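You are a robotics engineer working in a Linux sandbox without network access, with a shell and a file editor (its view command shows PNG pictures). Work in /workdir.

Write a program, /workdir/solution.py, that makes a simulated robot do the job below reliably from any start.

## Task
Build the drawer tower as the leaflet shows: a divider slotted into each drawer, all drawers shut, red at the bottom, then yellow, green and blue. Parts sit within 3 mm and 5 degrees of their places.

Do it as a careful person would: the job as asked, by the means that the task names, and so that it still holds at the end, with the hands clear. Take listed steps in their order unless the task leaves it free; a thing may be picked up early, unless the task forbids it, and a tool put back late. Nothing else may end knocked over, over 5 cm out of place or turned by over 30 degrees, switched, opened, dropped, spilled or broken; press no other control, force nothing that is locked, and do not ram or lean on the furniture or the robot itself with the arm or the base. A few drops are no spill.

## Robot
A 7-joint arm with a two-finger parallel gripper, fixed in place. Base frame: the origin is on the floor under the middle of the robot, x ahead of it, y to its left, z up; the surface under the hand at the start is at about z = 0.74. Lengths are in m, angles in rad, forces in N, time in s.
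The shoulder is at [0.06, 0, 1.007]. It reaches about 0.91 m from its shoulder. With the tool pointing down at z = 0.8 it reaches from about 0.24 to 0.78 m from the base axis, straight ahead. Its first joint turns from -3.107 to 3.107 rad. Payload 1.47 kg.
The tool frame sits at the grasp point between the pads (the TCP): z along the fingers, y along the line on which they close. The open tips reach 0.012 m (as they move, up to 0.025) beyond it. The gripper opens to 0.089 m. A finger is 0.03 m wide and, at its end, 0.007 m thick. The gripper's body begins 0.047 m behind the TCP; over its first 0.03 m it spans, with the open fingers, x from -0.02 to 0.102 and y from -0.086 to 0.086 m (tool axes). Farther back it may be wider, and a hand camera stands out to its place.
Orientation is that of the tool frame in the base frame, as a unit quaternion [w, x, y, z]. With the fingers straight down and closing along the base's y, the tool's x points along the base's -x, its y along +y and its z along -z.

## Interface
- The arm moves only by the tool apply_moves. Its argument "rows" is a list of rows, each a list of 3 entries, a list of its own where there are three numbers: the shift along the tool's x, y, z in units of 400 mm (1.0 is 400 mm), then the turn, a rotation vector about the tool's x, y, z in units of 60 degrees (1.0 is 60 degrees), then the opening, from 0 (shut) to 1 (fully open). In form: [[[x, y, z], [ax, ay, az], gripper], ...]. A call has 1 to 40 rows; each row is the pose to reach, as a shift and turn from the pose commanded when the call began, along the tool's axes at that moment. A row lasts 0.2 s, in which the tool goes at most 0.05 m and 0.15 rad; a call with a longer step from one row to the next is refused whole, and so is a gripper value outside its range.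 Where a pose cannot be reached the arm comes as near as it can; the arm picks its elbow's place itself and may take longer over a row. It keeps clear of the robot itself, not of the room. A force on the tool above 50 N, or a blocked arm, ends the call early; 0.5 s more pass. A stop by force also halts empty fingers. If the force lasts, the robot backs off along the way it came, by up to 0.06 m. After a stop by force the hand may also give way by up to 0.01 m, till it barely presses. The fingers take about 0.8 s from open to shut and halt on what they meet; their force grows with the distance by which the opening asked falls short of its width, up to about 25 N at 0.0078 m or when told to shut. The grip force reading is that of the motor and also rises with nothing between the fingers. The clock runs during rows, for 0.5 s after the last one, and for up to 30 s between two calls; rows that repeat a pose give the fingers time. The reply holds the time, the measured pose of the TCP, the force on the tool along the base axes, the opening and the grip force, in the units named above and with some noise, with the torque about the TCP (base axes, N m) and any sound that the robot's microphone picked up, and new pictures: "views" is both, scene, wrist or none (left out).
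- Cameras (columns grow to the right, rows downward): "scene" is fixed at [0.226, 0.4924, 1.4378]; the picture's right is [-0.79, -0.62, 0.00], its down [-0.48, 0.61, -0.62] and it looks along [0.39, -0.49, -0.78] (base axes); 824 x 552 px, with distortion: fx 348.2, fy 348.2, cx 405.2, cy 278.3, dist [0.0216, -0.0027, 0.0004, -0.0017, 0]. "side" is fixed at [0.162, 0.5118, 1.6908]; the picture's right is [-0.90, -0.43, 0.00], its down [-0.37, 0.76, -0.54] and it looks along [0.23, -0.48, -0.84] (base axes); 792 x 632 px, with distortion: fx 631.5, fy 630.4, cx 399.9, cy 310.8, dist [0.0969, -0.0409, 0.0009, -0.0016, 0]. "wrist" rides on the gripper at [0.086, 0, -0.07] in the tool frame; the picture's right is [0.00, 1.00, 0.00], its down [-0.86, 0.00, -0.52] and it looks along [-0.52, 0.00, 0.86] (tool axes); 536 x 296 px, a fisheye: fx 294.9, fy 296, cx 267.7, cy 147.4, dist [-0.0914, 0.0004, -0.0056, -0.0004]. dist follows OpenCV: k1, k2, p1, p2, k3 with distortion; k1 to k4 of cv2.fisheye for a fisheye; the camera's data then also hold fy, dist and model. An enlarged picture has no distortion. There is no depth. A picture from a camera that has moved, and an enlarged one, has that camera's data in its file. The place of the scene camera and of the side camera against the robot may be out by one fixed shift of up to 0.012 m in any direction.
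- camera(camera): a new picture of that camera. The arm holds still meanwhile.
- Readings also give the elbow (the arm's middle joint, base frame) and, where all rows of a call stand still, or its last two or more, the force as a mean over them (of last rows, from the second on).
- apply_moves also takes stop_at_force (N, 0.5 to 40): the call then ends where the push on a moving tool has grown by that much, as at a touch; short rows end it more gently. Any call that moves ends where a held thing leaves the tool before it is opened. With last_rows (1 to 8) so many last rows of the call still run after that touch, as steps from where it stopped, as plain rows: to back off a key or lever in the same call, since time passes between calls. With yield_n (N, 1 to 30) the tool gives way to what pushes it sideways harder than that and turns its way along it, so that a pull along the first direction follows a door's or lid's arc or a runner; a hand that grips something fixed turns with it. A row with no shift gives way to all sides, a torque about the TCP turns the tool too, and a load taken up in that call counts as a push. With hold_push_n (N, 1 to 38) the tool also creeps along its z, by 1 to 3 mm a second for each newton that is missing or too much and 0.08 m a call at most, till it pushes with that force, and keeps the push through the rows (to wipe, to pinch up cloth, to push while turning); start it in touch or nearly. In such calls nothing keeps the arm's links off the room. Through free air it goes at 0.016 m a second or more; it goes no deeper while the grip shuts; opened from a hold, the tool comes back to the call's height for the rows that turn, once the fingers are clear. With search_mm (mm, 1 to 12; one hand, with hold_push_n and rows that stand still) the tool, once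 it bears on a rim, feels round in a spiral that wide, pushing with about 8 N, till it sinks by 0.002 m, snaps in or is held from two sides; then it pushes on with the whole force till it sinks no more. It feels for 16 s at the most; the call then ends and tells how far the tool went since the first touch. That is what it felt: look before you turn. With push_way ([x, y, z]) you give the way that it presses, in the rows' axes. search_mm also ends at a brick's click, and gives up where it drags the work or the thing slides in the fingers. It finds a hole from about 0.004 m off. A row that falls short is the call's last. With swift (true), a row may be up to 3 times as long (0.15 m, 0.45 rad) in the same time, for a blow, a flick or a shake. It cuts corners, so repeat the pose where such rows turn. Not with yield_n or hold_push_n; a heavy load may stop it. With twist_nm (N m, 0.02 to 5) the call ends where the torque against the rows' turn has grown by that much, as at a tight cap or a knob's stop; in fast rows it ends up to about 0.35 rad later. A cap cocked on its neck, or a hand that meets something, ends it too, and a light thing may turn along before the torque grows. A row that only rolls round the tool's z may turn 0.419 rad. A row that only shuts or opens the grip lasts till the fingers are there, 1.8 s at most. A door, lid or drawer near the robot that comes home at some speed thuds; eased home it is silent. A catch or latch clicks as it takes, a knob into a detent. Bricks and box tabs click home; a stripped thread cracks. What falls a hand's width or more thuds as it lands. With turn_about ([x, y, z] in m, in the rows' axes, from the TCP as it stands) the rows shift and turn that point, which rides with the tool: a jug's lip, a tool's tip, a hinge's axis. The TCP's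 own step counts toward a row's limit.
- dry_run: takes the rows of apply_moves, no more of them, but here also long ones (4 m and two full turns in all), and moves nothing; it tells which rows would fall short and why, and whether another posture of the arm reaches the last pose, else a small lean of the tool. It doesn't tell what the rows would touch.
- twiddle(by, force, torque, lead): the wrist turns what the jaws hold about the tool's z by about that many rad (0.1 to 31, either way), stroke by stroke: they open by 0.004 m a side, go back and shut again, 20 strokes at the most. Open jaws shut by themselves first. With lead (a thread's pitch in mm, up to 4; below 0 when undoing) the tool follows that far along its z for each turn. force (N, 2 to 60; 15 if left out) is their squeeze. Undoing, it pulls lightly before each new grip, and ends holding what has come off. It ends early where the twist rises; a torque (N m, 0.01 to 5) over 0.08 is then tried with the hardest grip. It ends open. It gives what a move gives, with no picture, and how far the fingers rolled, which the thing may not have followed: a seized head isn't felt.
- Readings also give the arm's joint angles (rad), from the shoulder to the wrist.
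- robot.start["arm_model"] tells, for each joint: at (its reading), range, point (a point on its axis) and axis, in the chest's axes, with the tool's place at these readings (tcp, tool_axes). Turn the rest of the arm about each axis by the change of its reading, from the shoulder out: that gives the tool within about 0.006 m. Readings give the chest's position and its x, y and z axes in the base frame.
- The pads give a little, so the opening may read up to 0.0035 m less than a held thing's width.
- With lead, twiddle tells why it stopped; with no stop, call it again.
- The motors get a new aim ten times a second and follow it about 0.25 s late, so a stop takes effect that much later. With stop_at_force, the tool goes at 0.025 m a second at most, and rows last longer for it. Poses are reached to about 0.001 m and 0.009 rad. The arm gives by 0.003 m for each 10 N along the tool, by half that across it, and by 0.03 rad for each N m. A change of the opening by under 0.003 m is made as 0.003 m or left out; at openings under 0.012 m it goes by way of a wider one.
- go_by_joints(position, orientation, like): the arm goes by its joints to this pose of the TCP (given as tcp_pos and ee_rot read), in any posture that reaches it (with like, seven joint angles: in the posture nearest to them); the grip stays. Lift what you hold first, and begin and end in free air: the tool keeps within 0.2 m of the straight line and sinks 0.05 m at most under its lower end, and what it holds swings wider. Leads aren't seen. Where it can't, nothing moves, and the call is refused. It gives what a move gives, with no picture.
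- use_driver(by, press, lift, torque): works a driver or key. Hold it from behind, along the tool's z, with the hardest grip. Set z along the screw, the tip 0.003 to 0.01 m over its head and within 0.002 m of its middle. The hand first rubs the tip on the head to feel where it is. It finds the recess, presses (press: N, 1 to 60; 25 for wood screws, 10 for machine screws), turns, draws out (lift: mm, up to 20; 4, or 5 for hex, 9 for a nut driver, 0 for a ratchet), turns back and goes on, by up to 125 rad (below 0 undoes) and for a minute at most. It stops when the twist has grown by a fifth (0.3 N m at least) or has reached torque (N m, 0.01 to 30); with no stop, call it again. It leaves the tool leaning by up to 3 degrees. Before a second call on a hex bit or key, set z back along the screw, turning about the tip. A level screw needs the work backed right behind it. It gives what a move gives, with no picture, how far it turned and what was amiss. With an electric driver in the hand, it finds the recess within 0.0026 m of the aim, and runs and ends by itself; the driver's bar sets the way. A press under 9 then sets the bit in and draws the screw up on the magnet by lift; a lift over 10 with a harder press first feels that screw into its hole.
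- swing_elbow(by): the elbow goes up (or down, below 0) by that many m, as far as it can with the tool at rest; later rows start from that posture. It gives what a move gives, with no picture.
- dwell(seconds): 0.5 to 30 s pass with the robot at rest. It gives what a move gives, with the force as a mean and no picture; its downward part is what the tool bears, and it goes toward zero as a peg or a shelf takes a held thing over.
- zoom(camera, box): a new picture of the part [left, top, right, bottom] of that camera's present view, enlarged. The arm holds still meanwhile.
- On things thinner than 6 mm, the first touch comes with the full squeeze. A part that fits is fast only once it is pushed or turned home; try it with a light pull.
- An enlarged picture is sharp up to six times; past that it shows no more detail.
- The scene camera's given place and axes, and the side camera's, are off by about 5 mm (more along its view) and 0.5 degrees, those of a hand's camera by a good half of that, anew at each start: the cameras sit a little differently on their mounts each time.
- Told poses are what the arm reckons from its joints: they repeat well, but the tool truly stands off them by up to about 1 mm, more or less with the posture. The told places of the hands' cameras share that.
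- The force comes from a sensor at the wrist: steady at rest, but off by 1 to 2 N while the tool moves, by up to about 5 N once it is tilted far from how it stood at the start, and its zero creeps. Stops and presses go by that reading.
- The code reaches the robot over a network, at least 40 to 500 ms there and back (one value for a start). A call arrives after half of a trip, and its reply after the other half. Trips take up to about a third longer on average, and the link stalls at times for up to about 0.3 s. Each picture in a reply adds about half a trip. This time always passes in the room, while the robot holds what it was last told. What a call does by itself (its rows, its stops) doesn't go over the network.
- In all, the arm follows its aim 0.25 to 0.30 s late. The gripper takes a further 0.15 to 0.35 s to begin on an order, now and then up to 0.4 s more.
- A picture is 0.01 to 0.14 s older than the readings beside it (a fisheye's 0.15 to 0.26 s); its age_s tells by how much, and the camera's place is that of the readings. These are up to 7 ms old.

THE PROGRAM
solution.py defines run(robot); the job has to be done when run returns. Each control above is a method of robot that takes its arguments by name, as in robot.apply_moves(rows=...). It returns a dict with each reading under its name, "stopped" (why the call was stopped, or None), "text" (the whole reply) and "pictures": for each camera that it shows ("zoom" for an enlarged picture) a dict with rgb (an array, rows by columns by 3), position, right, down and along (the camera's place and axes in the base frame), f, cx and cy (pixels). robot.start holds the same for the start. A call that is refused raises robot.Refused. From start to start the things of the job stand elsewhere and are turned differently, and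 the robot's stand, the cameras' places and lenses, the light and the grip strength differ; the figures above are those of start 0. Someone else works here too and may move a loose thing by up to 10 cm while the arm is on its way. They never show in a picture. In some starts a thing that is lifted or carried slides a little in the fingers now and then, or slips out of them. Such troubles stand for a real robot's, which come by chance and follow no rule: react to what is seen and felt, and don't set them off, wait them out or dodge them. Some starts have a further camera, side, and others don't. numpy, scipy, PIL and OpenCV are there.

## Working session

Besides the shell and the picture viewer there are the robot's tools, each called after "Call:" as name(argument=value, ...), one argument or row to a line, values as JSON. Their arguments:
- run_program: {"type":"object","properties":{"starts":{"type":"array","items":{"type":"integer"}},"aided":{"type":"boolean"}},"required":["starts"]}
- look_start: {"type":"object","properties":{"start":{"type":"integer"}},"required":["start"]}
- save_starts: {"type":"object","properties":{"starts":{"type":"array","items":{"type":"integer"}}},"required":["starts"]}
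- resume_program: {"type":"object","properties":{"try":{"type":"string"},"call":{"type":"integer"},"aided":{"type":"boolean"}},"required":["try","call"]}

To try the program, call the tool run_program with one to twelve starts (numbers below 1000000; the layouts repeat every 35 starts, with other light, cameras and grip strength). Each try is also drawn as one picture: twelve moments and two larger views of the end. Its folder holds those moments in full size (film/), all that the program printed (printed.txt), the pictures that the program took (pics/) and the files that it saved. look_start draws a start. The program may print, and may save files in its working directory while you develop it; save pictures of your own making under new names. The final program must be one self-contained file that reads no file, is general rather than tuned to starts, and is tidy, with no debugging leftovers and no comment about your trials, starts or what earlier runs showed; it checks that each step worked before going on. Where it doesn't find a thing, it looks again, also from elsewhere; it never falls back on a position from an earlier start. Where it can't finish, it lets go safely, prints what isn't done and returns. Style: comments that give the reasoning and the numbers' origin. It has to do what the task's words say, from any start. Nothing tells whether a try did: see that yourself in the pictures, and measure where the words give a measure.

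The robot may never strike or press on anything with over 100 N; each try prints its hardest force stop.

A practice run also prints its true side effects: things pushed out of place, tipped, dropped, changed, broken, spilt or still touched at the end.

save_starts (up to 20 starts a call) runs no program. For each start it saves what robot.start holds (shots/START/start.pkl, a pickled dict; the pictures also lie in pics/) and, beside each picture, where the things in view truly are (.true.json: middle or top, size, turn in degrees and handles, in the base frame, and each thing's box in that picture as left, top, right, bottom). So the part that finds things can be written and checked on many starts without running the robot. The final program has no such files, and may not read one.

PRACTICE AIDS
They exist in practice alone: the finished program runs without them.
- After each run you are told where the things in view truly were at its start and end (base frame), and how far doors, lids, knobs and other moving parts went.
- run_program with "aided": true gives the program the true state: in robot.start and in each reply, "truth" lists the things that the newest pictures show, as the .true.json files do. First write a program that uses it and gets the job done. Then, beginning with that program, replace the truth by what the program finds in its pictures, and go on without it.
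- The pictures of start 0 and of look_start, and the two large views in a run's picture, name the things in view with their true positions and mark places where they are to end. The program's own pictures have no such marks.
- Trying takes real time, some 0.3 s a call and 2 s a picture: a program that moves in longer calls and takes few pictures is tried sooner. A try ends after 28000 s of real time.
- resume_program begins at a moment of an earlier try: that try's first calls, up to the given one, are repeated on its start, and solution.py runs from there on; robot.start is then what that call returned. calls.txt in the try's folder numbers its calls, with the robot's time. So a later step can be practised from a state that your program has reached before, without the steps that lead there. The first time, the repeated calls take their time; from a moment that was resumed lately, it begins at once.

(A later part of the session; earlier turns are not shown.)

```bash
cd /workdir/dev; cat src/50_job.py
```

```text
# ---------------------------------------------------------------- the job

STEPS = [name for colour in ('red', 'yellow', 'green', 'blue')
         for name in ('frame', colour + ' drawer', 'divider')] + ['cover']


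def survey_stations(turn):
    """Poses that show the whole table; turn sets them aside, for a look from elsewhere.

    The way goes out along an arc with the camera looking straight down (it is set 0.54 rad to the
    fingers), twice raising its eye to the leaflet, and back along an inner arc for what the fingers hid.
    """
    outer = [(0.45, 1.2, 0, 0, 0.9) if abs(azimuth) == 0.2 else (0.51, 1.14, 0, 0, 0.54) for azimuth in OUTER_ARC]
    inner = [(0.37, 1.06, spin, 0, 0.25) for spin in (0.6, 0, -0.6)]
    return [from_polar(azimuth + turn, *rest) for azimuth, rest in zip((*OUTER_ARC, 0.7, 0, -0.7), outer + inner)]


OUTER_ARC = (-0.8, -0.4, -0.2, 0, 0.2, 0.4, 0.8)

# The room that the hand needs round the tower, most of it in front; no part is parked there.
TOWER_YARD = Solid([[-85, 85, -135, 85, 0, 50]])

# Where to try next, in steps of a goal's play, when a part lands on an edge instead of going in.
NUDGES = [(0, 0), (0, 0), (1, 0), (-1, 0), (0, 1), (2, 0), (-2, 0), (0, -1),
          (1, 1), (-1, 1), (3, 0), (-3, 0), (1, -1), (-1, -1)]

SURE = 0.33              # a close fit matches by 0.45 to 0.9 on the part, and by under 0.3 off it
PATIENCE = 10            # setbacks in a row, without a part built in, before the job is given up


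class Job:
    def __init__(self, robot):
        self.arm = Arm(robot)
        self.leaflet = None
        self.tower = []                  # the plate, and the parts built onto it
        self.loose = []                  # the other parts, and the dividers' block
        self.slots = BLOCK_SLOTS         # the slots that still hold a divider
        self.ground = None               # a polygon that is known to be table
        self.load = None                 # the part in the hand, posed in the tool frame
        self.grip = None                 # how it was taken
        self.origin = None               # and from where
        self.lost = []                   # parts that have to be searched for, posed as last known
        self.hues = {name: hue(colour) for name, colour in COLOURS.items()}      # renewed at each pick
        self.setbacks = 0                # since a part was last built in
        self.tries = []                  # the tool's poses at a fallen divider since then

    # -- what is where

    def things(self, *but):
        return [thing for thing in [self.leaflet, *self.tower, *self.loose] if thing and thing not in but]

    @property
    def to_do(self):
        return STEPS[max(0, len(self.tower) - 1):]

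    @property
    def block(self):
        return next((thing for thing in self.loose if thing.name == 'block'), None)

    @property
    def strays(self):
        """The loose parts that a survey would miss."""
        return [thing for thing in self.loose if thing.shape is DIVIDER or not thing.standing]

    def goal(self):
        name = self.to_do[0]
        bases = (DRAWER,) if name == 'divider' else (FRAME, PLATE)
        return Goal(name, [thing for thing in self.tower if thing.shape in bases][-1])

    def wanted(self, found=()):
        """The names and shapes of what has to be about besides the tower and the things found."""
        shapes = {'frame': FRAME, 'cover': COVER}
        wanted = ([(name, shapes.get(name, DRAWER)) for name in self.to_do if name != 'divider']
                  + [('block', block_with(self.slots))] + ([] if self.tower else [('plate', PLATE)]))
        for thing in found:
            if (thing.name, thing.shape) in wanted:
                wanted.remove((thing.name, thing.shape))
        return wanted

    def sweep(self, stations, points=None):
        views = []
        for T in stations:
            if find_route(self.arm.aim, T, self.arm.opening, self.things()):
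                self.travel(T)
                views.append(self.arm.look(points))
        if not views:
            raise Trouble('the arm has no way to a place from which to look')
        return views

    def first_survey(self):
        """Finds the leaflet and the parts, and calibrates the hand camera on them."""
        arm, stations = self.arm, survey_stations(0.07 * self.setbacks)
        arm.grip(FULL_OPENING)
        arm.rise(max(0, 1.12 - arm.aim[2, 3]))
        arm.unwind(stations[0])
        views = self.sweep(stations)
        self.leaflet = find_leaflet(views)
        self.loose = find_parts(views, self.wanted(), [self.leaflet])
        arm.mount_error = calibrate(views, self.loose, arm.mount_error)

        # Close views from all sides settle the camera's place for the distance it will work at.
        part = min(self.loose, key=lambda thing: norm(thing.middle[:2] - [0.48, 0]))
        close = self.sweep(stations_round(part.middle, 0.12, self.things()))
        self.loose = find_parts(views, self.wanted(), [self.leaflet], self.loose)
        arm.mount_error = calibrate(views + close, self.loose, arm.mount_error)
        self.ground = ground_under(self.loose)
        if self.wanted(self.loose):
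            self.survey()

    def survey(self):
        """Looks over the whole table again, since something is not where it was."""
        self.arm.grip(FULL_OPENING)
        if len(self.tower) == 1:
            self.loose.append(self.tower.pop())
        views, before, block = [], self.loose, self.block
        fallen = self.strays
        for turn in (0.1, -0.15):
            views += self.sweep(survey_stations(turn * (-1) ** int(self.setbacks)))
            self.find_tower(views, fallen)
            self.loose = fallen + find_parts(views, self.wanted(fallen), [self.leaflet, *self.tower, *fallen], before)
            if not self.wanted(self.loose):
                break
        # From afar its empty slots look like dividers, so the block is taken not to have been turned round.
        if block and self.block and gap(block.T, self.block.T)[1] > np.pi / 2:
            self.block.T = self.block.T @ flat(0, 0, 0, np.pi)

    def find_tower(self, views, fallen):
        """Follows the tower, by its top frame, should it have been pushed aside."""
        frames = [thing for thing in self.tower if thing.shape is FRAME]
        if not frames:
            return
        top = frames[-1]

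        def fit_at(T):
            others = [Thing('', thing.shape, T @ inv(top.T) @ thing.T) for thing in self.tower if thing is not top]
            return Fit(FRAME, T, views, on_level(6 * MM, 0.07), others + fallen)

        fit = fit_at(top.T)
        if fit.match < SURE:
            places = rim_places(views, FRAME, 6, free_cells([]), pose((0, 0, top.T[2, 3] - TABLE)),
                                yaw_of(top.T) + np.radians(np.arange(-60, 61, 4)))
            fit = max((fit_at(T) for T in places if gap(T, top.T)[0] < 0.12), key=lambda f: f.match, default=fit)
        if fit.match > SURE and gap(fit.T, top.T)[0] > 2 * MM:
            push = fit.T @ inv(top.T)
            for thing in self.tower:
                thing.T = push @ thing.T

    def look_round(self, spot, part, guesses):
        """The best find of a part in views from all sides of a spot, as (worth, pose)."""
        things = self.things()
        tops = [thing.middle[2] for thing in self.things(self.leaflet) if norm(thing.middle[:2] - spot[:2]) < 0.09]
        spot = np.r_[spot[:2], np.mean([TABLE + 0.01, max(tops, default=TABLE)])]
        stations = stations_round(spot, 0.18 + spot[2] - TABLE, things)
        if len(stations) < 3:
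            return 0, None
        views = self.sweep(stations, spot + 0.1 * np.vstack([np.eye(3), -np.eye(3)] * 2))
        return find_fallen(views, part.shape, self.hues[part.name], spot, guesses, things)

    def search(self, part):
        """Looks closely for a part that has fallen, which may even have landed in its place."""
        self.arm.grip(FULL_OPENING)
        goal, finds = self.goal(), [(LIKELY, None)]
        centre = part.middle if part.fell_at is None else part.fell_at
        for way in np.array([0, 1, 1j, -1, -1j]) * (0.11 + 0.015 * self.setbacks) * np.exp(0.7j * self.setbacks):
            spot = centre + [way.real, way.imag, 0]
            worth, T = self.look_round(spot, part, [part.T, self.origin, goal.home])
            # A find at the rim of the pictures gets a square look of its own.
            if FAINT < worth < CERTAIN and norm((apply(T, part.shape.middle) - spot)[:2]) > 0.05:
                worth, T = self.look_round(apply(T, part.shape.middle), part, [T])
            finds.append((worth, T))
            if worth > CERTAIN:
                break
        worth, T = max(finds, key=lambda find: find[0])
        if T is not None:
            self.lost.remove(part)
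            if part.name == goal.name and goal.met_by(T):
                self.tower.append(Thing(part.name, part.shape, goal.home))
            else:
                self.loose.append(Thing(part.name, part.shape, T))
                self.loose[-1].fell_at = centre if worth < CERTAIN else None

    def choose_front(self):
        """The plate is the same either way round; the front goes where drawers are easiest to put in."""
        plate = next((thing for thing in self.loose if thing.name == 'plate'), None)
        if plate is None:
            raise Trouble('the foot plate is not to be seen')
        self.loose.remove(plate)

        def trouble_with(T):
            goals = [Goal('drawer', Thing('frame', FRAME, raised(T, z * MM))) for z in (12, 132)]
            return (sum(goal.best([self.leaflet])[0] for goal in goals)
                    + 0.3 * min(1, goals[0].best(self.things())[0]))

        plate.T = min((plate.T, plate.T @ flat(0, 0, 0, np.pi)), key=trouble_with)
        self.tower = [plate]

    # -- moving about

    def travel(self, T):
        if self.arm.flipped:
            # A move by the joints may stray by 0.2 m and sink by 0.05 m, so it is made high up and near.
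            rest = from_polar(polar(self.arm.aim)[0], 0.45, 1.1, *polar(self.arm.aim)[3:4])
            self.arm.follow(find_route(self.arm.aim, rest, self.arm.opening, self.things(), self.load) or [])
            if self.arm.tool[2, 3] > 1.05:
                self.arm.unwind(rest)
        route = find_route(self.arm.aim, T, self.arm.opening, self.things(), self.load)
        if route is None:
            raise Trouble('no clear way for the arm')
        self.arm.go(route)

    def look_at(self, *things):
        return self.arm.look(np.vstack([apply(thing.T, thing.shape.points) for thing in things]))

    def holds(self):
        return self.load is not None and abs(self.arm.width - self.grip.width) < 1.5 * MM

    def held(self):
        """The part in the hand, posed in the base frame."""
        return Thing(self.load.name, self.load.shape, self.arm.tool @ self.load.T)

    def tool_for(self, T):
        """The tool's pose that puts the part in the hand at T."""
        return T @ inv(self.load.T)

    def measure_load(self):
        """Measures the part in the hand anew. Gives the view, or None if it did not show the part.

        The pads fix the part across themselves; along them it may have slid or turned. A little
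        play across them is allowed for the camera's own errors, which the base shares.
        """
        if not self.holds():
            raise Trouble(f'the {self.load.name} is no longer between the fingers')
        view, tool, shape = self.look_at(self.held()), self.arm.tool, self.load.shape
        slid = self.load.T @ self.grip.T
        start = tool @ pose(slid[:3, 3] * [1, 0, 1], turn_of(slid) * [0, 1, 0]) @ inv(self.grip.T)
        along = np.cross(tool[:3, 1], start[:3, 2])
        axes = np.c_[along, tool[:3, 1], np.cross(along, tool[:3, 1])]
        lever = apply(start, shape.middle) - apply(tool, 0.014 * UP)

        def fit_from(T, slide):
            return Fit(shape, T, [view], freedoms([slide, MM, slide], [0, 20 * slide, 0.006], axes, lever), self.things())

        # A divider held by its faces is seen edge on, which does not show a slide; that has to be felt.
        edge_on = shape is DIVIDER and self.grip.width < NARROW
        fit = fit_from(start, 0 if edge_on else 2 * MM)
        if edge_on and fit.seen < 0.1:
            return view
        for slide in () if edge_on else (8 * MM, 16 * MM, 8 * MM):
            far = fit_from(fit.T, slide)
            if far.match > fit.match + 0.03:
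                fit = fit_from(far.T, 2 * MM)
            elif fit.match > SURE:
                break
        if fit.match < SURE:
            return None
        self.load.T = inv(tool) @ fit.T
        return view

    # -- picking and putting down

    def candidates(self, name):
        """The parts of that name, each with the other things that are in its way."""
        parts = [(part, self.things(part)) for part in self.loose if part.name == name]
        if name == 'divider' and self.block and not parts:
            for y in self.slots:
                rest = Thing('block', block_with(tuple(slot for slot in self.slots if slot != y)), self.block.T)
                parts.append((Thing(name, DIVIDER, rest.T @ pose((0, y * MM, 4 * MM))), self.things(self.block) + [rest]))
        return parts

    def pick(self, part, grip):
        """Lifts a part. Gives False if a close look shows it the other way round than thought."""
        arm = self.arm
        seen = part if part in self.loose else self.block
        within = inv(seen.T) @ part.T
        arm.grip(grip.opening)
        self.travel(part.T @ grip.hover)
        # The height is left a little free here as at the tower, so that the camera's errors cancel.
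        basis = freedoms([4 * MM, 4 * MM, 1.5 * MM], [0, 0, 0.04]) if seen.standing else any_way(4 * MM, 0.04)
        if seen.shape is DIVIDER:
            basis = freedoms([MM, 3 * MM, 0], [0, 0, 0.04], seen.T[:3, :3])
        start = levelled(seen.T, TABLE) if seen.standing else seen.T
        views = [self.look_at(seen)]
        fit = either_way(seen.shape, start, views, basis, self.things(seen))
        if fit.match < SURE:
            raise Trouble(f'the {seen.name} is not where it was')
        seen.T = fit.T
        if gap(fit.T, start)[1] > 1:
            return False
        part.T = seen.T @ within
        if part.shape is not DIVIDER:
            self.hues[part.name] = np.median(face_hues(part.shape, part.T, views, self.things(part)), 0)
        arm.line(part.T @ grip.hover)
        if not arm.feel(part.T @ grip.T, 5):
            raise Trouble(f'the fingers met something on their way to the {part.name}')
        arm.grip(0)
        self.load, self.grip, self.origin = Thing(part.name, part.shape, inv(arm.tool) @ part.T), grip, part.T
        self.load.T[1, 3] = inv(grip.T)[1, 3]          # closing has centred it between the pads
        if seen is part:
            self.loose.remove(part)
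        if not self.holds() or (seen is part and self.measure_load() is None):
< truncated lines 302-354 >
            for part, things in self.candidates(goal.name):
                cost, way = plan_direct(part.T, goal, things)
                # Parts near the tower go first, which makes room there.
                plans.append((cost + 2 * norm(part.middle - apply(self.tower[0].T, np.array([0, -0.1, 0]))),
                              cost, part, way))
            if not plans:
                raise Trouble(f'no {goal.name} is to be seen')
            _, cost, part, way = min(plans, key=lambda plan: plan[0])
            least, ideal = goal.best([self.leaflet, *self.tower])
            if ideal is None:
                break
            if cost > least + 0.55 and part.shape is not DIVIDER and self.shift(part, goal):
                continue
            if way is not None:
                seat = self.sight(goal, *way)
                if self.pick(part, way[0]):
                    return seat
            elif not self.make_room(part, goal, *ideal):
                break
        raise Trouble(f'no way to take the {goal.name} to the tower')

    def make_room(self, part, goal, grip, seat):
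        """Moves aside a loose part that is in the hand's way, at the tower or at this part."""
        needs = [(stops(seat, grip, goal.rise), grip)]
        needs += [(stops(part.T, hold, CARRY), hold)
                  for _, hold in itertools.islice(usable_grips(part, [self.leaflet, *self.tower]), 3)]
        return any(self.shift(other, away_from=part)
                   for poses, hold in needs for other in list(self.loose)
                   if other not in (part, self.block) and not roomy(poses, hold.opening, [other]))

    # -- building in

    def sight(self, goal, grip, seat):
        """Measures the base before a part in the hand hides it, and gives the seat as it then is.

        The hand is turned as it will be with the part, so the camera's errors cancel.
        """
        base, T = goal.base, raised(seat @ grip.T, goal.rise)
        ahead = np.cross(T[:3, 1], UP)
        centred = pose(0.7 * ahead * ((base.middle - T[:3, 3]) @ ahead)) @ T
        self.arm.grip(NARROW)
        self.travel(centred if Posture(centred).strain < np.inf and roomy([centred], NARROW, self.things()) else T)
        fit = Fit(base.shape, base.T, [self.look_at(base)], freedoms([3 * MM, 3 * MM, 1.5 * MM], [0, 0, 0.02]),
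                  self.things(base))
        if fit.match < SURE:
            raise Trouble(f'the {base.name} is not where it was')
        seat, base.T = fit.T @ inv(base.T) @ seat, fit.T
        return seat

    def check(self, goal):
        """Measures the part in the hand, and makes sure of what can be seen of the base under it."""
        view, base = self.measure_load(), goal.base
        if view is None:
            raise Trouble(f'the {goal.name} does not look as it should in the fingers')
        fit = Fit(base.shape, base.T, [view], on_level(3 * MM, 0.02), self.things(base) + [self.held()])
        if fit.seen > 0.09 and fit.match < SURE:
            raise Trouble(f'the {base.name} is no longer where it was')

    def height_over(self, seat):
        return (self.held().middle - apply(seat, self.load.shape.middle))[2]

    def lower(self, goal, seat):
        """Lowers the part by touch, trying a little aside whenever it lands on an edge."""
        arm = self.arm
        poses = [self.tool_for(raised(seat, height)) for height in (0, goal.rise)]
        if strain_of(poses) == np.inf or clearance(poses[0], self.grip.opening, self.things()) < -2 * MM:
            raise Trouble(f'the {goal.name} has slid too far in the fingers')
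        arm.line(poses[1])
        # How far over its seat a part may seem to be when it is down; a divider's height is hard to see.
        slack = 12 * MM if goal.shape is DIVIDER else 2.5 * MM
        for nudge in NUDGES:
            aimed = pose(goal.base.T[:3, :2] @ (goal.play * nudge)) @ seat
            arm.feel(self.tool_for(raised(aimed, goal.mouth + 7 * MM)), 3)
            self.check(goal)
            arm.settle(self.tool_for(raised(aimed, goal.mouth + 4 * MM)))
            touched = not arm.feel(self.tool_for(raised(aimed, -4 * MM)), 3)
            if 1.5 * MM < self.height_over(seat) < 0.65 * goal.mouth:
                # It has gone in, but rubs on the tapers that centre it.
                touched = not arm.feel(raised(arm.aim, -self.height_over(seat) - 4 * MM), 7)
            self.check(goal)
            if not touched:
                raise Trouble(f'there is nothing under the {goal.name}')
            if self.height_over(seat) < slack:
                return aimed
            if goal.shape is DIVIDER:
                self.load.T = inv(arm.tool) @ raised(self.held().T, min(0, goal.mouth - self.height_over(seat)))
            arm.line(raised(arm.aim, goal.mouth + 7 * MM - min(self.height_over(seat), goal.mouth)))
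        raise Trouble(f'the {goal.name} does not go into its place')

    def shut(self, goal, lowered):
        """Slides the drawer in, swinging its back end aside if that meets a post.

        It is steered home by sight, since a push that could be felt would shift the light tower.
        """
        arm = self.arm
        lifted = raised(lowered, self.height_over(lowered) + 0.6 * MM)
        for swing in (0, 0, 1, -1, 2, -2, 3, -3):
            start = lifted @ pose((0, -44 * MM, 0), (0, 0, 0.005 * swing)) @ pose((0, 44 * MM, 0))
            arm.settle(self.tool_for(start))
            still_open = goal.out
            for _ in range(3):
                free = arm.feel(pose(goal.home[:3, 1] * still_open) @ arm.aim, 2)
                self.check(goal)
                still_open = -(inv(goal.home) @ self.held().T)[1, 3]
                if still_open < (0.7 * MM if free else 1.5 * MM):
                    return
                if not free:
                    break
        raise Trouble(f'the {goal.name} does not shut')

    def build_in(self, goal, seat):
        if goal.shape in (FRAME, COVER):
            # The pegs have half a millimetre of play, which must not add up from tier to tier.
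            drift = (self.tower[0].middle - goal.base.middle) * [1, 1, 0]
            seat = pose(np.clip(drift, -0.4 * MM, 0.4 * MM)) @ seat
        self.travel(self.tool_for(raised(seat, goal.rise)))
        self.check(goal)
        lowered = self.lower(goal, seat)
        if goal.out:
            self.shut(goal, lowered)
        self.lost.append(self.held())
        self.let_go()
        part = Thing(goal.name, goal.shape, goal.home)
        fit = Fit(part.shape, part.T, [self.look_at(part)], any_way(2 * MM, 0.03), self.things())
        if fit.match < SURE or not goal.met_by(fit.T):
            raise Trouble(f'the {goal.name} does not sit in its place')
        self.tower.append(part)
        self.lost.pop()

    # -- putting right what has fallen

    def reach_down(self, part, grip):
        """Closes the fingers on a fallen divider, with their tips on whatever it lies on."""
        arm, at = self.arm, part.T @ grip.T
        arm.grip(grip.opening)
        self.travel(raised(at, 0.04))
        fit = Fit(DIVIDER, part.T, [self.look_at(part)], on_level(2 * MM, 0.02), self.things(part))
        if fit.seen > 0.2 and fit.match < SURE:
            raise Trouble('the fallen divider is not where it was')
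        at = fit.T @ grip.T
        arm.line(raised(at, 0.04))
        advance = at[:3, 2] * (tip_reach(grip.width) - tip_reach(grip.opening))
        if not arm.feel(pose(-advance) @ raised(at, -3 * MM), 2.5):
            if arm.aim[2, 3] > at[2, 3] + 6 * MM:
                raise Trouble('the fingers met something on their way to the fallen divider')
            # The tips move forward as they close; they are to end pressing by 2 mm, about 4 N.
            arm.follow([raised(arm.aim, -advance[2] - 2 * MM)])
        arm.grip(0)
        self.loose.remove(part)
        self.lost.append(part)
        if arm.width < max(grip.width - 4 * MM, 1.2 * MM):
            arm.grip(grip.opening)
            raise Trouble('the fingers did not close on the fallen divider')
        self.grip = Grip(inv(fit.T) @ arm.tool, arm.width, grip.opening)
        self.load = Thing('divider', DIVIDER, inv(self.grip.T))
        self.lost.remove(part)
        arm.rise(CARRY)

    def set_down(self):
        """Lowers the part in the hand till it touches, and lets go; where it ends has to be seen."""
        self.arm.feel(raised(self.arm.aim, TABLE - 2 * MM - apply(self.held().T, self.load.shape.hull)[:, 2].min()), 2.5)
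        self.lost.append(self.held())
        self.let_go()

    def stand_up(self, part, things):
        """Takes a divider that lies on the table by its ends, and stands it on its edge."""
        lying = min(lying_poses(part.T), key=lambda T: end_grip_cost(T, things))
        if not alike(DIVIDER, part.T, lying @ LYING, 2.5 * MM, 0.08) or end_grip_cost(lying, things) == np.inf:
            return False
        upright = Thing(part.name, DIVIDER, lying @ flat(0, 0, 0, -np.pi / 2))
        way = plan_parking(upright, [(0, END_GRIP)], things, [], self.ground)[1]
        if way is None:
            return False
        part.T = lying @ LYING
        self.reach_down(part, END_GRIP)
        self.travel(self.tool_for(raised(way[1], CARRY)))
        # On an edge of 2.4 mm it topples from a tilt of 5 degrees on, so its angle in the fingers counts.
        self.measure_load()
        self.arm.settle(self.tool_for(raised(way[1], 0.01)))
        self.set_down()
        return True

    def lay_out(self, part, things, play=3.5 * MM, squeeze=0.0):
        """Seizes a divider however it lies, and lays it on the table where there is room to stand it up."""
        def cost_of(option):
            # A way of holding the hand that has been tried on this part before goes to the back.
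            return option[0] + 0.4 * sum(gap(part.T @ option[1].T, T)[1] < 0.25 for T in self.tries)

        for _, grip in sorted(snatches(part.T, things, play, squeeze), key=cost_of)[:4]:
            tool = plan_laying(part.T, grip, things, self.ground)
            if tool is not None:
                self.tries.append(part.T @ grip.T)
                self.reach_down(part, grip)
                self.travel(raised(tool, TABLE + CARRY - apply(part.T, DIVIDER.hull)[:, 2].min()))
                self.set_down()
                return True
        return False

    def drag(self, part, things):
        """Slides a divider under the fingertips, away from whatever leaves them no room."""
        arm, plan = self.arm, plan_drag(part.T, things)
        if plan is None:
            return False
        tool, shift = plan
        arm.grip(0)
        self.travel(raised(tool, 0.04))
        self.loose.remove(part)
        self.lost.append(part)
        if not arm.feel(raised(tool, -4 * MM), 2) and arm.aim[2, 3] < tool[2, 3] + 4 * MM:
            arm.wipe(shift, 3)
            part.T = pose(shift) @ part.T
        arm.rise(0.045)
        return True

    def right_divider(self, part):
        """Brings a fallen divider one step nearer to standing on the table."""
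        things = self.things(part)
        # Behind a drawer's ribs there are but 3.4 mm to spare for a finger.
        if not (self.stand_up(part, things) or self.lay_out(part, things) or self.drag(part, things)
                or self.lay_out(part, things, 1.6 * MM, 1.5 * MM)):
            raise Trouble('no way to take the fallen divider')
        self.search(self.lost[-1])

    def topple(self, part):
        """Tips a part that has landed on its side back onto its floor."""
        arm, plan = self.arm, abs(part.T[2, 2]) < 0.35 and plan_topple(part, self.things(part))
        if not plan:
            return False
        start, end = plan
        arm.grip(0)
        self.travel(raised(start, 0.04))
        self.loose.remove(part)
        self.lost.append(part)
        if arm.feel(start, 3):
            arm.feel(end, 4)
        arm.rise(0.06)
        part.T = pose(0.5 * (end - start)[:3, 3]) @ part.T
        self.search(part)
        return True

    def rescue(self, part):
        if part.shape is DIVIDER:
            self.right_divider(part)
        elif not (self.topple(part) or self.shift(part, away_from=self.tower[0]) or self.shift(part)):
            raise Trouble(f'no way to take the fallen {part.name}')

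    def in_need(self, part):
        """Whether a stray part has to be put right before the building goes on."""
        if part.shape is not DIVIDER:
            return True
        return tilt_of(part.T) > 0.15 or not any(grip.final for _, grip in usable_grips(part, self.things(part)))

    # -- the whole

    def free_hand(self):
        """Gets the hand empty and clear after a setback."""
        if self.load and not self.holds():
            self.lost.append(self.held())
            self.load = None
        if self.load is None:
            self.arm.grip(max(self.arm.width, NARROW))
        self.arm.rise(0.06)
        if self.load and self.grip in grips(self.load.shape):
            self.put_down()
        elif self.load:
            self.set_down()

    def regroup(self):
        """After a setback, finds out anew where everything is."""
        self.free_hand()
        for part in self.strays:
            self.loose.remove(part)
            self.lost.append(part)
        for part in list(self.lost):
            self.search(part)
        if self.to_do:
            self.survey()
        self.lost = [part for part in self.lost if part.shape is DIVIDER or (part.name, part.shape) in self.wanted(self.loose)]

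    def build(self):
        upset = False
        while self.to_do and self.setbacks < PATIENCE:
            try:
                if self.ground is None:
                    self.first_survey()
                elif upset:
                    self.regroup()
                elif not self.tower:
                    self.choose_front()
                elif any(map(self.in_need, self.strays)):
                    self.setbacks += 0.5
                    self.rescue(next(filter(self.in_need, self.strays)))
                elif self.lost:
                    raise Trouble(f'the fallen {self.lost[0].name} is not to be seen')
                else:
                    goal = self.goal()
                    self.build_in(goal, self.fetch(goal))
                    self.setbacks, self.tries = 0, []
                upset = False
            except Trouble as trouble:
                print(f'Setback: {trouble}.')
                self.setbacks, upset = self.setbacks + 1, True

    def finish(self):
        """Leaves the hand empty and clear of everything."""
        with suppress(Trouble):
            self.free_hand()
        with suppress(Trouble):
            if self.load:
                self.set_down()
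        with suppress(Trouble):
            self.travel(from_polar(0, 0.37, 1.1))
        print('Not built in: ' + ', '.join(self.to_do) + '.' if self.to_do else 'The tower is built.')


def run(robot):
    job = Job(robot)
    job.build()
    job.finish()
```

```bash
cd /workdir/dev; sed -n 295,360p src/50_job.py; cat src/25_fallen.py
```

```text
            raise Trouble(f'the fingers met something on their way to the {part.name}')
        arm.grip(0)
        self.load, self.grip, self.origin = Thing(part.name, part.shape, inv(arm.tool) @ part.T), grip, part.T
        self.load.T[1, 3] = inv(grip.T)[1, 3]          # closing has centred it between the pads
        if seen is part:
            self.loose.remove(part)
        if not self.holds() or (seen is part and self.measure_load() is None):
            self.let_go()
            raise Trouble(f'the fingers did not close on the {part.name}')
        if seen is not part:
            self.slots = tuple(y for y in self.slots if abs(y * MM - within[1, 3]) > MM)
            seen.shape = block_with(self.slots)
        down, clear, up = (part.T @ raised(grip.T, height) for height in (0, 0.012, CARRY))
        arm.go(straight(down, clear, 0.004) + straight(clear, up, 0.015))
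        self.measure_load()
        return True

    def let_go(self):
        self.arm.grip(self.grip.opening)
        self.load = None
        self.arm.rise(0.045)

    def park(self, place):
        """Stands the part in the hand on the table."""
        self.travel(self.tool_for(raised(place, CARRY)))
        # A part that cannot be measured may hang lower than thought, and so touch down early.
        slack = 4 * MM if self.measure_load() else 0.025
        self.arm.line(self.tool_for(raised(place, CARRY)))
        self.arm.feel(self.tool_for(raised(place, -MM)), 3)
        self.measure_load()
        part = self.held()
        if part.middle[2] - part.shape.middle[2] > TABLE + slack:
            self.loose.append(Thing('obstacle', FRAME, place))
            raise Trouble(f'something stands where the {part.name} was to be put down')
        self.loose.append(Thing(part.name, part.shape, levelled(part.T, TABLE)))
        self.let_go()

    def put_down(self):
        """Parks the part in the hand near where it came from, as it now lies in the fingers."""
        grip = Grip(inv(self.load.T), self.grip.width, self.grip.opening)
        place = levelled(self.origin, TABLE)
        if not can_park(self.load.shape, grip, place, self.things(), 2 * MM):
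            way = plan_parking(Thing('', self.load.shape, place), [(0, grip)], self.things(), [], self.ground)[1]
            place = place if way is None else way[1]
        self.park(place)

    def shift(self, part, goal=None, away_from=None):
        """Moves a part to a free place, from which it is easy to take to its goal if it has one."""
        things = self.things(part)
        keep_out = [Thing('', TOWER_YARD, thing.T) for thing in (self.tower[0], away_from)] if away_from else []
        holds = list(itertools.islice(usable_grips(part, things), 5))
        way = plan_parking(part, holds, things, keep_out, self.ground, goal)[1]
        if way is not None and self.pick(part, way[0]):
            self.park(way[1])
        return way is not None

    def fetch(self, goal):
        """Gets the next part into the hand, by way of the table where need be; gives its seat."""
        for _ in range(6):
            plans = []
            for part, things in self.candidates(goal.name):
                cost, way = plan_direct(part.T, goal, things)
                # Parts near the tower go first, which makes room there.
                plans.append((cost + 2 * norm(part.middle - apply(self.tower[0].T, np.array([0, -0.1, 0]))),
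                              cost, part, way))
            if not plans:


# ---------------------------------------------------------------- finding a fallen part

# A find on the part is worth 0.5 or more where it is in full view, and one off it under 0.4.
FAINT, LIKELY, CERTAIN = 0.15, 0.3, 0.45


class Strokes:
    """The straight edges in a view that no known thing accounts for."""

    BINS = 12

    def __init__(self, view, things):
        self.view = view
        known = np.zeros(view.open.shape, np.uint8)
        for thing in things:
            if isinstance(thing.shape, Shape):
                points = apply(thing.T, thing.shape.points)
                seen = view.shows(points, things)
                half = 1.6 * MM * thing.shape.ways[seen] @ thing.T[:3, :3].T
                ends = np.stack([view.project(points[seen] + sign * half) for sign in (-1, 1)], 1)
                width = 2 * MM * view.f / norm(thing.middle - view.eye)
                cv2.polylines(known, np.rint(ends).astype(np.int32), False, 1, int(width) + 1)
        finder = cv2.createLineSegmentDetector()
        found = [finder.detect(np.clip(view.image[..., channel], 0, 255).astype(np.uint8))[0] for channel in range(3)]
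        ends = np.vstack([np.zeros((0, 1, 4))] + [f for f in found if f is not None]).reshape(-1, 2, 2)
        ends = ends[norm(ends[:, 1] - ends[:, 0], axis=1) > 0.03 * view.f]
        line = np.linspace(ends[:, 0], ends[:, 1], 12, axis=1)
        across = unit(ends[:, 1] - ends[:, 0])[:, None, ::-1] * [1.5, -1.5]
        u, v = np.clip(np.rint(line), 0, np.array(known.shape[::-1]) - 1).astype(int).T
        # The grain of the wood and the rims of soft shadows are fainter than a part's edges.
        contrast = np.median(norm(view.sample(line + across) - view.sample(line - across), axis=2), axis=1)
        ends = ends[(contrast > 7) & ((view.open & (known == 0))[v, u].mean(0) > 0.4)]
        rays = np.dstack([(ends - view.centre) / view.f, np.ones((len(ends), 2))]) @ view.T[:3, :3].T
        for easel in [thing for thing in things if thing.shape is EASEL]:
            back = inv(easel.T)
            off = EASEL.entry(apply(back, view.eye), rays.mean(1) @ back[:3, :3].T) == np.inf
            ends, rays = ends[off], rays[off]
        self.rays = rays
        # For each direction, a map of how far each pixel is from a stroke that runs about that way.
        self.maps, bins = [], self.bin_of(ends[:, 1] - ends[:, 0])
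        for k in range(self.BINS):
            blank = np.ones_like(known)
            cv2.polylines(blank, np.rint(ends[(bins - k + 1) % self.BINS <= 2]).astype(np.int32), False, 0)
            self.maps.append(cv2.distanceTransform(blank, cv2.DIST_L2, 3))
        self.maps = np.array(self.maps)

    def bin_of(self, ways):
        return np.floor(np.arctan2(ways[:, 1], ways[:, 0]) / np.pi * self.BINS).astype(int) % self.BINS

    def nearness(self, points, ways, reach):
        """For each bit of edge, from 1 on a stroke that runs its way to 0 at that reach from one."""
        uv = self.view.project(points)
        u, v = np.clip(np.rint(uv), 0, np.array(self.maps.shape[:0:-1]) - 1).astype(int).T
        pixels = self.maps[self.bin_of(self.view.project(points + MM * ways) - uv), v, u]
        return np.maximum(0, 1 - pixels / self.view.f * norm(points - self.view.eye, axis=1) / reach)


def edges_in_space(strokes, spot):
    """The ends of the edges near a spot on which two views agree, and which another bears out."""
    found = []
    for a, b in itertools.combinations(strokes, 2):
        i, j = np.indices((len(a.rays), len(b.rays))).reshape(2, -1)
        planes = [unit(np.cross(rays[:, 0], rays[:, 1])) for rays in (a.rays[i], b.rays[j])]
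        way = np.cross(*planes)
        good = norm(way, axis=1) > 0.15
        way = unit(way[good])
        # Each stroke's ends lie where their rays pierce the other stroke's plane.
        ends = []
        for own, rays, other, plane in ((a, a.rays[i], b, planes[1]), (b, b.rays[j], a, planes[0])):
            length = (plane[good] @ (other.view.eye - own.view.eye))[:, None] / np.einsum('nkj,nj->nk', rays[good], plane[good])
            ends.append(own.view.eye + length[..., None] * rays[good])
        spans = np.sort(np.einsum('vnkj,nj->vnk', np.array(ends) - ends[0][:, :1], way), axis=2)
        span = np.c_[spans[..., 0].max(0), spans[..., 1].min(0)]
        ends = ends[0][:, :1] + span[..., None] * way[:, None]
        found.append(ends[(span[:, 1] - span[:, 0] > 0.012) & (ends[..., 2].min(1) > TABLE - 3 * MM)
                          & (norm(ends - spot, axis=2).max(1) < 0.2)])
    ends = np.vstack([np.zeros((0, 2, 3))] + found)
    points = np.linspace(ends[:, 0], ends[:, 1], 6, axis=1).reshape(-1, 3)
    ways = np.repeat(unit(ends[:, 1] - ends[:, 0]), 6, 0)
    votes = sum(s.nearness(points, ways, 1.5 * MM).reshape(-1, 6).mean(1) for s in strokes)
    worth = (votes - 0.45 * len(strokes)) * norm(ends[:, 1] - ends[:, 0], axis=1)
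    kept = []
    for k in np.argsort(-worth)[:np.count_nonzero(worth > 0)]:
        if len(kept) < 80 and all(min(np.abs(ends[k] - e).max(), np.abs(ends[k] - e[::-1]).max()) > 4 * MM for e in kept):
            kept.append(ends[k])
    return kept


def corner_pose(origin, first, second):
    second = unit(second - (second @ first) * first)
    return pose(origin, np.c_[first, second, np.cross(first, second)])


def corners_among(edges):
    """A pose for each two edges that meet square, with its x and y along them."""
    for a, b in itertools.combinations(edges, 2):
        a, b = (a, b) if norm(a[1] - a[0]) > norm(b[1] - b[0]) else (b, a)
        first, second = unit(a[1] - a[0]), unit(b[1] - b[0])
        origin = a[0] + ((b.mean(0) - a[0]) @ first) * first
        if (abs(first @ second) < 0.15 and norm(np.cross(origin - b[0], second)) < 5 * MM
                and max(norm(e - origin, axis=1).min() for e in (a, b)) < 0.03):
            yield corner_pose(origin, *(way * np.sign((e.mean(0) - origin) @ way) for e, way in ((a, first), (b, second))))


def likely_poses(shape, strokes, spot, count):
    """Takes each corner among the new edges for each corner of a part, and keeps what fits best."""
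    inward = -np.sign(shape.body - shape.body.mean(0))
    own = inv([corner_pose(corner, *(np.eye(3) * signs)[list(pair)]) for corner, signs in zip(shape.body, inward)
               for pair in itertools.permutations(range(3), 2)])
    trials = np.reshape([corner @ own for corner in corners_among(edges_in_space(strokes, spot))], (-1, 4, 4))
    trials = trials[(trials[:, 2, :3] @ shape.body.T + trials[:, 2, 3:]).min(1) > TABLE - 6 * MM]
    some = np.random.default_rng(0).choice(np.flatnonzero(shape.convex), 100)
    points = np.einsum('nij,kj->nki', trials[:, :3, :3], shape.points[some]) + trials[:, None, :3, 3]
    ways = np.einsum('nij,kj->nki', trials[:, :3, :3], shape.ways[some])
    worth = sum(s.nearness(points.reshape(-1, 3), ways.reshape(-1, 3), 4 * MM) for s in strokes)
    poses = []
    for T in trials[np.argsort(-worth.reshape(-1, len(some)).sum(1))]:
        if not any(alike(shape, T, U, 5 * MM, 0.1) for U in poses):
            poses.append(T)
            if len(poses) == count:
                break
    return poses


def face_hues(shape, T, views, things):
    """The hues on the upward faces of a part at T; upright faces mirror their surroundings."""
    axis = np.abs(T[2, :3]).argmax()
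    shares = np.insert(list(itertools.product((0.2, 0.35, 0.5, 0.65, 0.8), repeat=2)), axis, T[2, axis] > 0, axis=1)
    points = (shape.lo[:, None] + shares * (shape.hi - shape.lo)[:, None]).reshape(-1, 3)
    return hue(colours_at(apply(T, points), views, [Thing('', shape, T), *things]))


def novelty(shape, T, strokes, things):
    """The share of a part's visible edges at T that lie on strokes."""
    points, ways = apply(T, shape.points[shape.convex]), shape.ways[shape.convex] @ T[:3, :3].T
    near = [s.nearness(points, ways, 2 * MM)[s.view.shows(points, [Thing('', shape, T), *things])] for s in strokes]
    return np.hstack([0, *near]).mean()


def find_fallen(views, shape, own_hue, spot, guesses, things):
    """The best pose for a part that has fallen near a spot, however it lies, as (worth, pose)."""
    strokes = [Strokes(view, things) for view in views]

    def worth(fit):
        # A shadow has the part's outline, but not its colour; and two things cannot be in one place.
        strange = np.median(norm(face_hues(shape, fit.T, views, things) - own_hue, axis=1))
        points = apply(fit.T, shape.surface)
        sunk = max(TABLE - points[:, 2].min(), -room_for(points, np.zeros(len(points)), things) / 2, 2 * MM)
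        taken = any(thing.shape is shape and norm(thing.middle - points.mean(0)) < 0.015 for thing in things)
        fit.parts = (fit.match, novelty(shape, fit.T, strokes, things), fit.seen / len(views), strange, sunk * 1e3)  # DEBUG
        return ((fit.match + novelty(shape, fit.T, strokes, things)) / 2 * (fit.seen / len(views)) ** 0.25
                - 0.6 * strange - 30 * (sunk - 2 * MM) - taken)

    def best_of(starts, shift, turn):
        return max((Fit(shape, T, views, any_way(shift, turn), things) for T in starts), key=worth)

    fit = best_of(likely_poses(shape, strokes, spot, 16) + guesses, 4 * MM, 0.08)
    # Its body has the same outline after half a turn about any of its axes.
    middle = pose(shape.body.mean(0))
    fit = best_of([fit.T @ middle @ pose(turn=np.pi * axis) @ inv(middle) for axis in np.eye(4)[:, :3]], 3 * MM, 0.04)
    print('found', 'w %.2f' % worth(fit), 'm %.2f n %.2f s %.2f c %.2f k %.1f' % fit.parts, 'tilt %.2f' % tilt_of(min(same_poses(shape, fit.T), key=tilt_of)), np.round(apply(fit.T, shape.middle) * 1e3))  # DEBUG
    return worth(fit), min(same_poses(shape, fit.T), key=tilt_of)
```

```bash
cd /workdir/dev; cat src/30_arm.py
```

```text
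# ---------------------------------------------------------------- reach, clearance and paths

# The arm's build, read from its arm_model. The wrist joint lies behind and beside the tool's axis.
SHOULDER = np.array([0.06, 0.0, 1.007])
UPPER_ARM, FOREARM, FOREARM_BEND = 0.2977, 0.3512, 0.2225
HAND_LENGTH, WRIST_OFFSET, ARM_RADIUS = 0.247, 0.076, 0.055
SAG = 0.012              # room under a carried part, should it slide down in the fingers


class Posture:
    """How the arm stands, elbow up, with the tool at T. strain is inf where it cannot."""

    def __init__(self, T):
        axis = T[:3, 2]
        knee = T[:3, 3] - HAND_LENGTH * axis
        forearm = (knee - SHOULDER) * [1, 1, 0]
        for _ in range(5):
            side = forearm - (forearm @ axis) * axis
            side /= norm(side)
            wrist = knee - WRIST_OFFSET * side
            span = wrist - SHOULDER
            stretch, out = norm(span), span * [1, 1, 0] / norm(span[:2])
            slope = np.arcsin(span[2] / stretch) - np.arccos(np.clip(
                (stretch ** 2 + FOREARM ** 2 - UPPER_ARM ** 2) / (2 * stretch * FOREARM), -1, 1))
            forearm = out * np.cos(slope - FOREARM_BEND) + UP * np.sin(slope - FOREARM_BEND)
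        elbow = wrist - FOREARM * (out * np.cos(slope) + UP * np.sin(slope))
        self.stretch = stretch
        self.bend = np.arccos(np.clip(forearm @ axis, -1, 1))             # joint 6
        self.roll = np.arctan2(-side @ T[:3, 1], side @ T[:3, 0])         # joint 7
        self.links = np.vstack([np.linspace(T[:3, 3] - 0.18 * axis, knee, 3), np.linspace(wrist, elbow, 8)])
        # Straight is a stretch of 0.649, and joint 7 ends at 3.054. A straight wrist moves wildly,
        # and one that bends upward may flip into a posture that is not modelled here.
        fine = (0.24 < stretch < 0.644 and 0.2 < self.bend < 2.2 and abs(self.roll) < 2.98
                and axis @ np.cross(forearm, np.cross(UP, out)) < 0.05)
        self.strain = (max(0, stretch - 0.6) * 12 + max(0, 0.5 - self.bend) + max(0, abs(self.roll) - 2.6)
                       if fine else np.inf)


def room_for(points, margins, things):
    """The least distance of any point from any thing, less that point's margin; 0.03 at the most."""
    least = 0.03
    for thing in things:
        local = apply(inv(thing.T), points)
        near = (np.abs(local - thing.shape.middle) - thing.shape.size / 2).max(1) - margins < least
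        if near.any():
            least = min(least, (thing.shape.distance(local[near]) - margins[near]).min())
    return least


def clearance(T, opening, things, load=None):
    """Room to spare round the hand, the forearm and a load (a Thing in the tool frame), at T."""
    points, margins = hand_points(int(round(opening / MM)))
    links = Posture(T).links
    points, margins = np.vstack([apply(T, points), links]), np.r_[margins, np.full(len(links), ARM_RADIUS)]
    least = min(room_for(points, margins, things), (points[:, 2] - margins).min() - TABLE)
    if load is not None:
        points = apply(T @ load.T, load.shape.surface)
        points = np.vstack([points, points - SAG * UP])
        least = min(least, room_for(points, np.zeros(len(points)), things), points[:, 2].min() - TABLE)
    return least


def polar(T):
    """A tool pose as azimuth, radius, height, and its spin, roll and lean against the outward way.

    Moving straight in these keeps a load level and joint 7 away from its end.
    """
    x, y, z = T[:3, 3] - SHOULDER * [1, 1, 0]
    azimuth = np.arctan2(y, x)
    yaw, roll, lean = Rotation.from_matrix(T[:3, :3] * [1, -1, -1]).as_euler('ZXY')
    return np.array([azimuth, np.hypot(x, y), z, wrap(yaw - azimuth), roll, -lean])


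def from_polar(azimuth, radius, z, spin=0.0, roll=0.0, lean=0.0):
    turn = Rotation.from_euler('ZXY', [azimuth + spin, roll, -lean]).as_matrix() * [1, -1, -1]
    return pose((SHOULDER[0] + radius * np.cos(azimuth), radius * np.sin(azimuth), z), turn)


def polar_line(a, b, step):
    """Poses from a (left out) to b, at most step apart, and three times step in rad."""
    d = np.abs(b - a)
    count = max(norm([d[0] * max(a[1], b[1]), d[1], d[2]]), norm([abs(b[0] + b[3] - a[0] - a[3]), *d[4:]]) / 3)
    return [from_polar(*c) for c in np.linspace(a, b, int(count / step) + 2)[1:]]


def straight(A, B, step):
    """Poses on the straight line from A (left out) to B."""
    D = inv(A) @ B
    shift, turn = D[:3, 3], turn_of(D)
    count = int(max(norm(shift), norm(turn) / 3) / step) + 1
    return [A @ pose(shift * k / count, turn * k / count) for k in range(1, count + 1)]


def routes(a, b):
    """Ways from a to b, as corners in polar terms: low ones first, so that nothing can fall far."""
    def at(c, z, radius=np.inf):
        return np.r_[c[0], min(c[1], radius), z, c[3:]]

    low, high = (a, b) if a[2] <= b[2] else (b, a)
    ways = []
    for radius in (np.inf, 0.6, 0.52, 0.44):
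        shrink = max(0, max(a[1], b[1]) - radius)
        for share in (1, 0.8, 0.6, 0.4, 0.2, 0):
            for lift in (0, 0.04):
                foot = at(np.r_[low[:2] + share * (high[:2] - low[:2]), high[2:]], low[2] + lift, radius)
                if low[2] + lift <= high[2]:
                    ways.append((shrink + lift + 0.1 * (1 - share),
                                 [at(low, low[2] + lift, radius), foot, at(foot, high[2])]))
        for lift in (0, 0.015, 0.03, 0.06, 0.1, 0.15, 0.22):
            top = high[2] + lift
            ways.append((0.1 + shrink + lift, [at(low, top, radius), at(high, top, radius)]))
            ways.append((0.12 + shrink + lift, [at(low, top), at(low, top, radius), at(high, top, radius)]))
    # A hand that leans far may have to stand upright while it spins.
    ways += [(cost + 0.3, [c * [1, 1, 1, 1, 0, 0] for c in between]) for cost, between in ways]
    for _, between in sorted(ways, key=lambda way: way[0]):
        way = [low, *between, high]
        yield way if low is a else way[::-1]


def find_route(A, B, opening, things, load=None):
    """Poses that take the tool from A to B within reach and clear of things, or None."""
    # Rounded corners and errors of sight ask for 15 mm, unless an end has less room than that.
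    need = min(0.015, *(clearance(T, opening, things, load) - 2 * MM for T in (A, B)))

    # A wrist that spins while it is nearly straight may flip over.
    least_bend = min(0.5, Posture(A).bend, Posture(B).bend) - 0.08

    def reachable(T):
        posture = Posture(T)
        return (posture.strain < np.inf and posture.bend > least_bend
                or any(distance < 0.02 and angle < 0.06 for distance, angle in (gap(T, A), gap(T, B))))

    @lru_cache(None)
    def passable(a, b):
        poses = polar_line(np.array(a), np.array(b), 0.015)[:-1] + [from_polar(*b)]
        return all(map(reachable, poses)) and all(clearance(T, opening, things, load) >= need for T in poses)

    for way in routes(polar(A), polar(B)):
        legs = [(a, b) for a, b in zip(way, way[1:]) if norm(a - b) > 1e-6]
        if all(passable(tuple(a), tuple(b)) for a, b in legs):
            # The arm follows 0.3 s late, so each corner is held for a row lest it be cut.
            lines = [polar_line(a, b, 0.04 if load is None else 0.03) for a, b in legs]
            return [T for line in lines for T in line + line[-1:]] + [B]
    return None


def stations_round(point, distance, things):
    """Up to four tool poses from which the camera sees a point from different sides."""
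    # The camera, at 86 and -70 mm on the tool, has a free view up to 0.8 rad from the fingers' way.
    stations, aside = [], (distance + 0.07) * np.tan(0.42) - 0.086
    for spin in (-2.2, -0.75, 0.75, 2.2):
        # Far out, the hand has to lean to get there.
        poses = (pose(point, (0, 0, polar(pose(point))[0])) @ pose(turn=(0, -lean, 0))
                 @ downward((0, 0, distance), spin) @ pose((aside, 0, 0)) for lean in np.arange(0, 0.9, 0.2))
        stations += itertools.islice((T for T in poses if Posture(T).strain < 0.4
                                      and clearance(T, FULL_OPENING, things) > 0.02), 1)
    return stations


# ---------------------------------------------------------------- the robot

class Arm:
    """The robot's controls, in terms of poses in the base frame."""

    def __init__(self, robot):
        self.robot, self.reading = robot, robot.start
        self.aim = self.tool                 # the pose last commanded, from which rows count
        self.opening = self.width
        self.lens = robot.start['pictures']['wrist']
        self.mount = inv(self.tool) @ camera_pose(self.lens)
        self.mount_error = np.eye(4)

    @property
    def tool(self):
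        w, x, y, z = self.reading['ee_rot']
        return pose(self.reading['tcp_pos'], Rotation.from_quat([x, y, z, w]).as_matrix())

    @property
    def width(self):
        return self.reading['grip_width']

    @property
    def flipped(self):
        """Whether the wrist is bent the other way than the planner assumes."""
        return self.reading['joint angles'][5] < 0

    def call(self, control, **arguments):
        try:
            return getattr(self.robot, control)(**arguments)
        except self.robot.Refused as refusal:
            raise Trouble(f'{control} was refused: {refusal}') from None

    def follow(self, poses, **options):
        """Goes through the poses, a row each. Tells whether it got to the end unstopped."""
        while poses:
            rows = []
            for T in poses[:40]:
                D = inv(self.aim) @ T
                if rows and norm(turn_of(D)) > 2.5:
                    break
                rows.append([(D[:3, 3] / 0.4).tolist(), (turn_of(D) / np.radians(60)).tolist(),
                             min(1.0, self.opening / FULL_OPENING)])
            self.reading = self.call('apply_moves', rows=rows, **options)
            self.aim, poses = poses[len(rows) - 1], poses[len(rows):]
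            if self.reading['stopped']:
                # The measured pose is now the commanded one; its angle reads worse than it was aimed.
                close = gap(self.aim, self.tool)[1] < 0.012
                self.aim = pose(self.tool[:3, 3], self.aim[:3, :3]) if close else self.tool
                return False
        return True

    @property
    def arrived(self):
        distance, angle = gap(self.aim, self.tool)
        return distance < 2.5 * MM and angle < 0.025

    def go(self, poses):
        """A move through free air that ends at rest, ready for a picture."""
        T = poses[-1]
        for _ in range(2):
            if not self.follow(poses + [T]):
                raise Trouble('a move ended early: ' + self.reading['stopped'].split(';')[0])
            # The elbow drifts aside on long moves, which uses up the range of the wrist's joints.
            if abs(self.reading['joint angles'][2]) > 0.55 or not self.arrived:
                self.reading = self.call('swing_elbow', by=0.3)
                if not self.arrived:
                    self.follow([T] * 3)
            if self.arrived:
                # After a stop the aim is known only by a noisy reading; later landings put that right.
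                self.aim = pose((self.tool[:3, 3] - T[:3, 3]) / 3) @ T
                return
            # Either T is out of reach or the aim was misjudged; back in reach, the tool shows the aim.
            self.follow(straight(T, self.tool, 0.04) + [self.tool])
            self.aim = self.tool
            poses = straight(self.aim, T, 0.02)
        raise Trouble('the arm falls short of its aim')

    def line(self, T, step=0.02):
        self.go(straight(self.aim, T, step))

    def rise(self, height):
        """Goes straight up by that much, or as far as the arm reaches."""
        heights = [h for h in np.linspace(height, 0, 7) if Posture(raised(self.aim, h)).strain < np.inf]
        self.line(raised(self.aim, max(heights, default=0)), 0.01)

    def feel(self, T, force):
        """Goes slowly towards T, till a touch of that force. Tells whether it got there."""
        return self.follow(straight(self.aim, T, 0.004), stop_at_force=force)

    def wipe(self, shift, force):
        """Slides the tool by that shift while it presses along its z with that force."""
        self.follow([self.aim] * 3 + straight(self.aim, pose(shift) @ self.aim, 0.002), hold_push_n=force)
        self.aim = pose(self.tool[:3, 3], self.aim[:3, :3])

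    def settle(self, T):
        """Goes to T with care for the angle, which a drawer 130 mm long needs to 3 mrad.

        The arm ignores turns under 9 mrad and lands within about 3, so a poor landing is made
        again from 20 mrad away.
        """
        self.line(T)
        for _ in range(4):
            error = turn_of(self.tool @ inv(T))
            if abs(error[2]) < 0.003 and norm(error) < 0.007:
                return
            self.go([T @ pose(turn=(0, 0, 0.02))] * 2 + [T])

    def grip(self, opening):
        self.opening = opening
        self.follow([self.aim] * 2)

    def unwind(self, T):
        """Goes to T by the joints, into the plain elbow-up posture that the planner assumes."""
        x, y, z, w = Rotation.from_matrix(T[:3, :3]).as_quat()
        posture = Posture(T)
        self.reading = self.call('go_by_joints', position=T[:3, 3].tolist(), orientation=[w, x, y, z],
                                 like=[float(polar(T)[0]), 0, 0, 1.6, 0, float(posture.bend), float(posture.roll)])
        self.aim = self.tool if self.reading['stopped'] else T

    def look(self, points=None):
        """An enlarged picture of those of the points that are in view, or else of the view's middle."""
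        size = np.array(self.lens['rgb'].shape[1::-1], float)
        low, high = size / 2 - 170, size / 2 + 170
        if points is not None:
            camera = self.mount @ self.mount_error
            points = apply(inv(self.tool), points)
            free = hand(int(round(self.width / MM))).entry(camera[:3, 3], points - camera[:3, 3]) > 1
            local = apply(inv(camera), points[free])
            local = local[(np.abs(local[:, :2]) < local[:, 2:] * [1.3, 0.75]).all(1)]
            if len(local) > 8:
                # The enlargement is the square round the box's corners, once they are undistorted.
                slopes = local[:, :2] / local[:, 2:]
                box = np.array(list(itertools.product(*zip(slopes.min(0) - 0.08, slopes.max(0) + 0.08))))
                aside = norm(box, axis=1)[:, None] + 1e-9
                angle = np.arctan(aside)
                uv = self.lens['f'] * angle * (1 + self.lens['dist'][0] * angle ** 2) / aside * box
                sides = uv[[[0, 0], [2, 1]], [0, 1]], uv[[[1, 2], [3, 3]], [0, 1]]
                low, high = size / 2 + np.where(np.abs(sides[0]) < np.abs(sides[1]), *sides)
        low = np.clip(low, 0, size - 20)
        box = np.r_[low, np.clip(high, low + 20, size)]
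        picture = self.call('zoom', camera='wrist', box=box.tolist())['pictures']['zoom']
        return View(picture, self.tool, self.width, self.mount_error)
```

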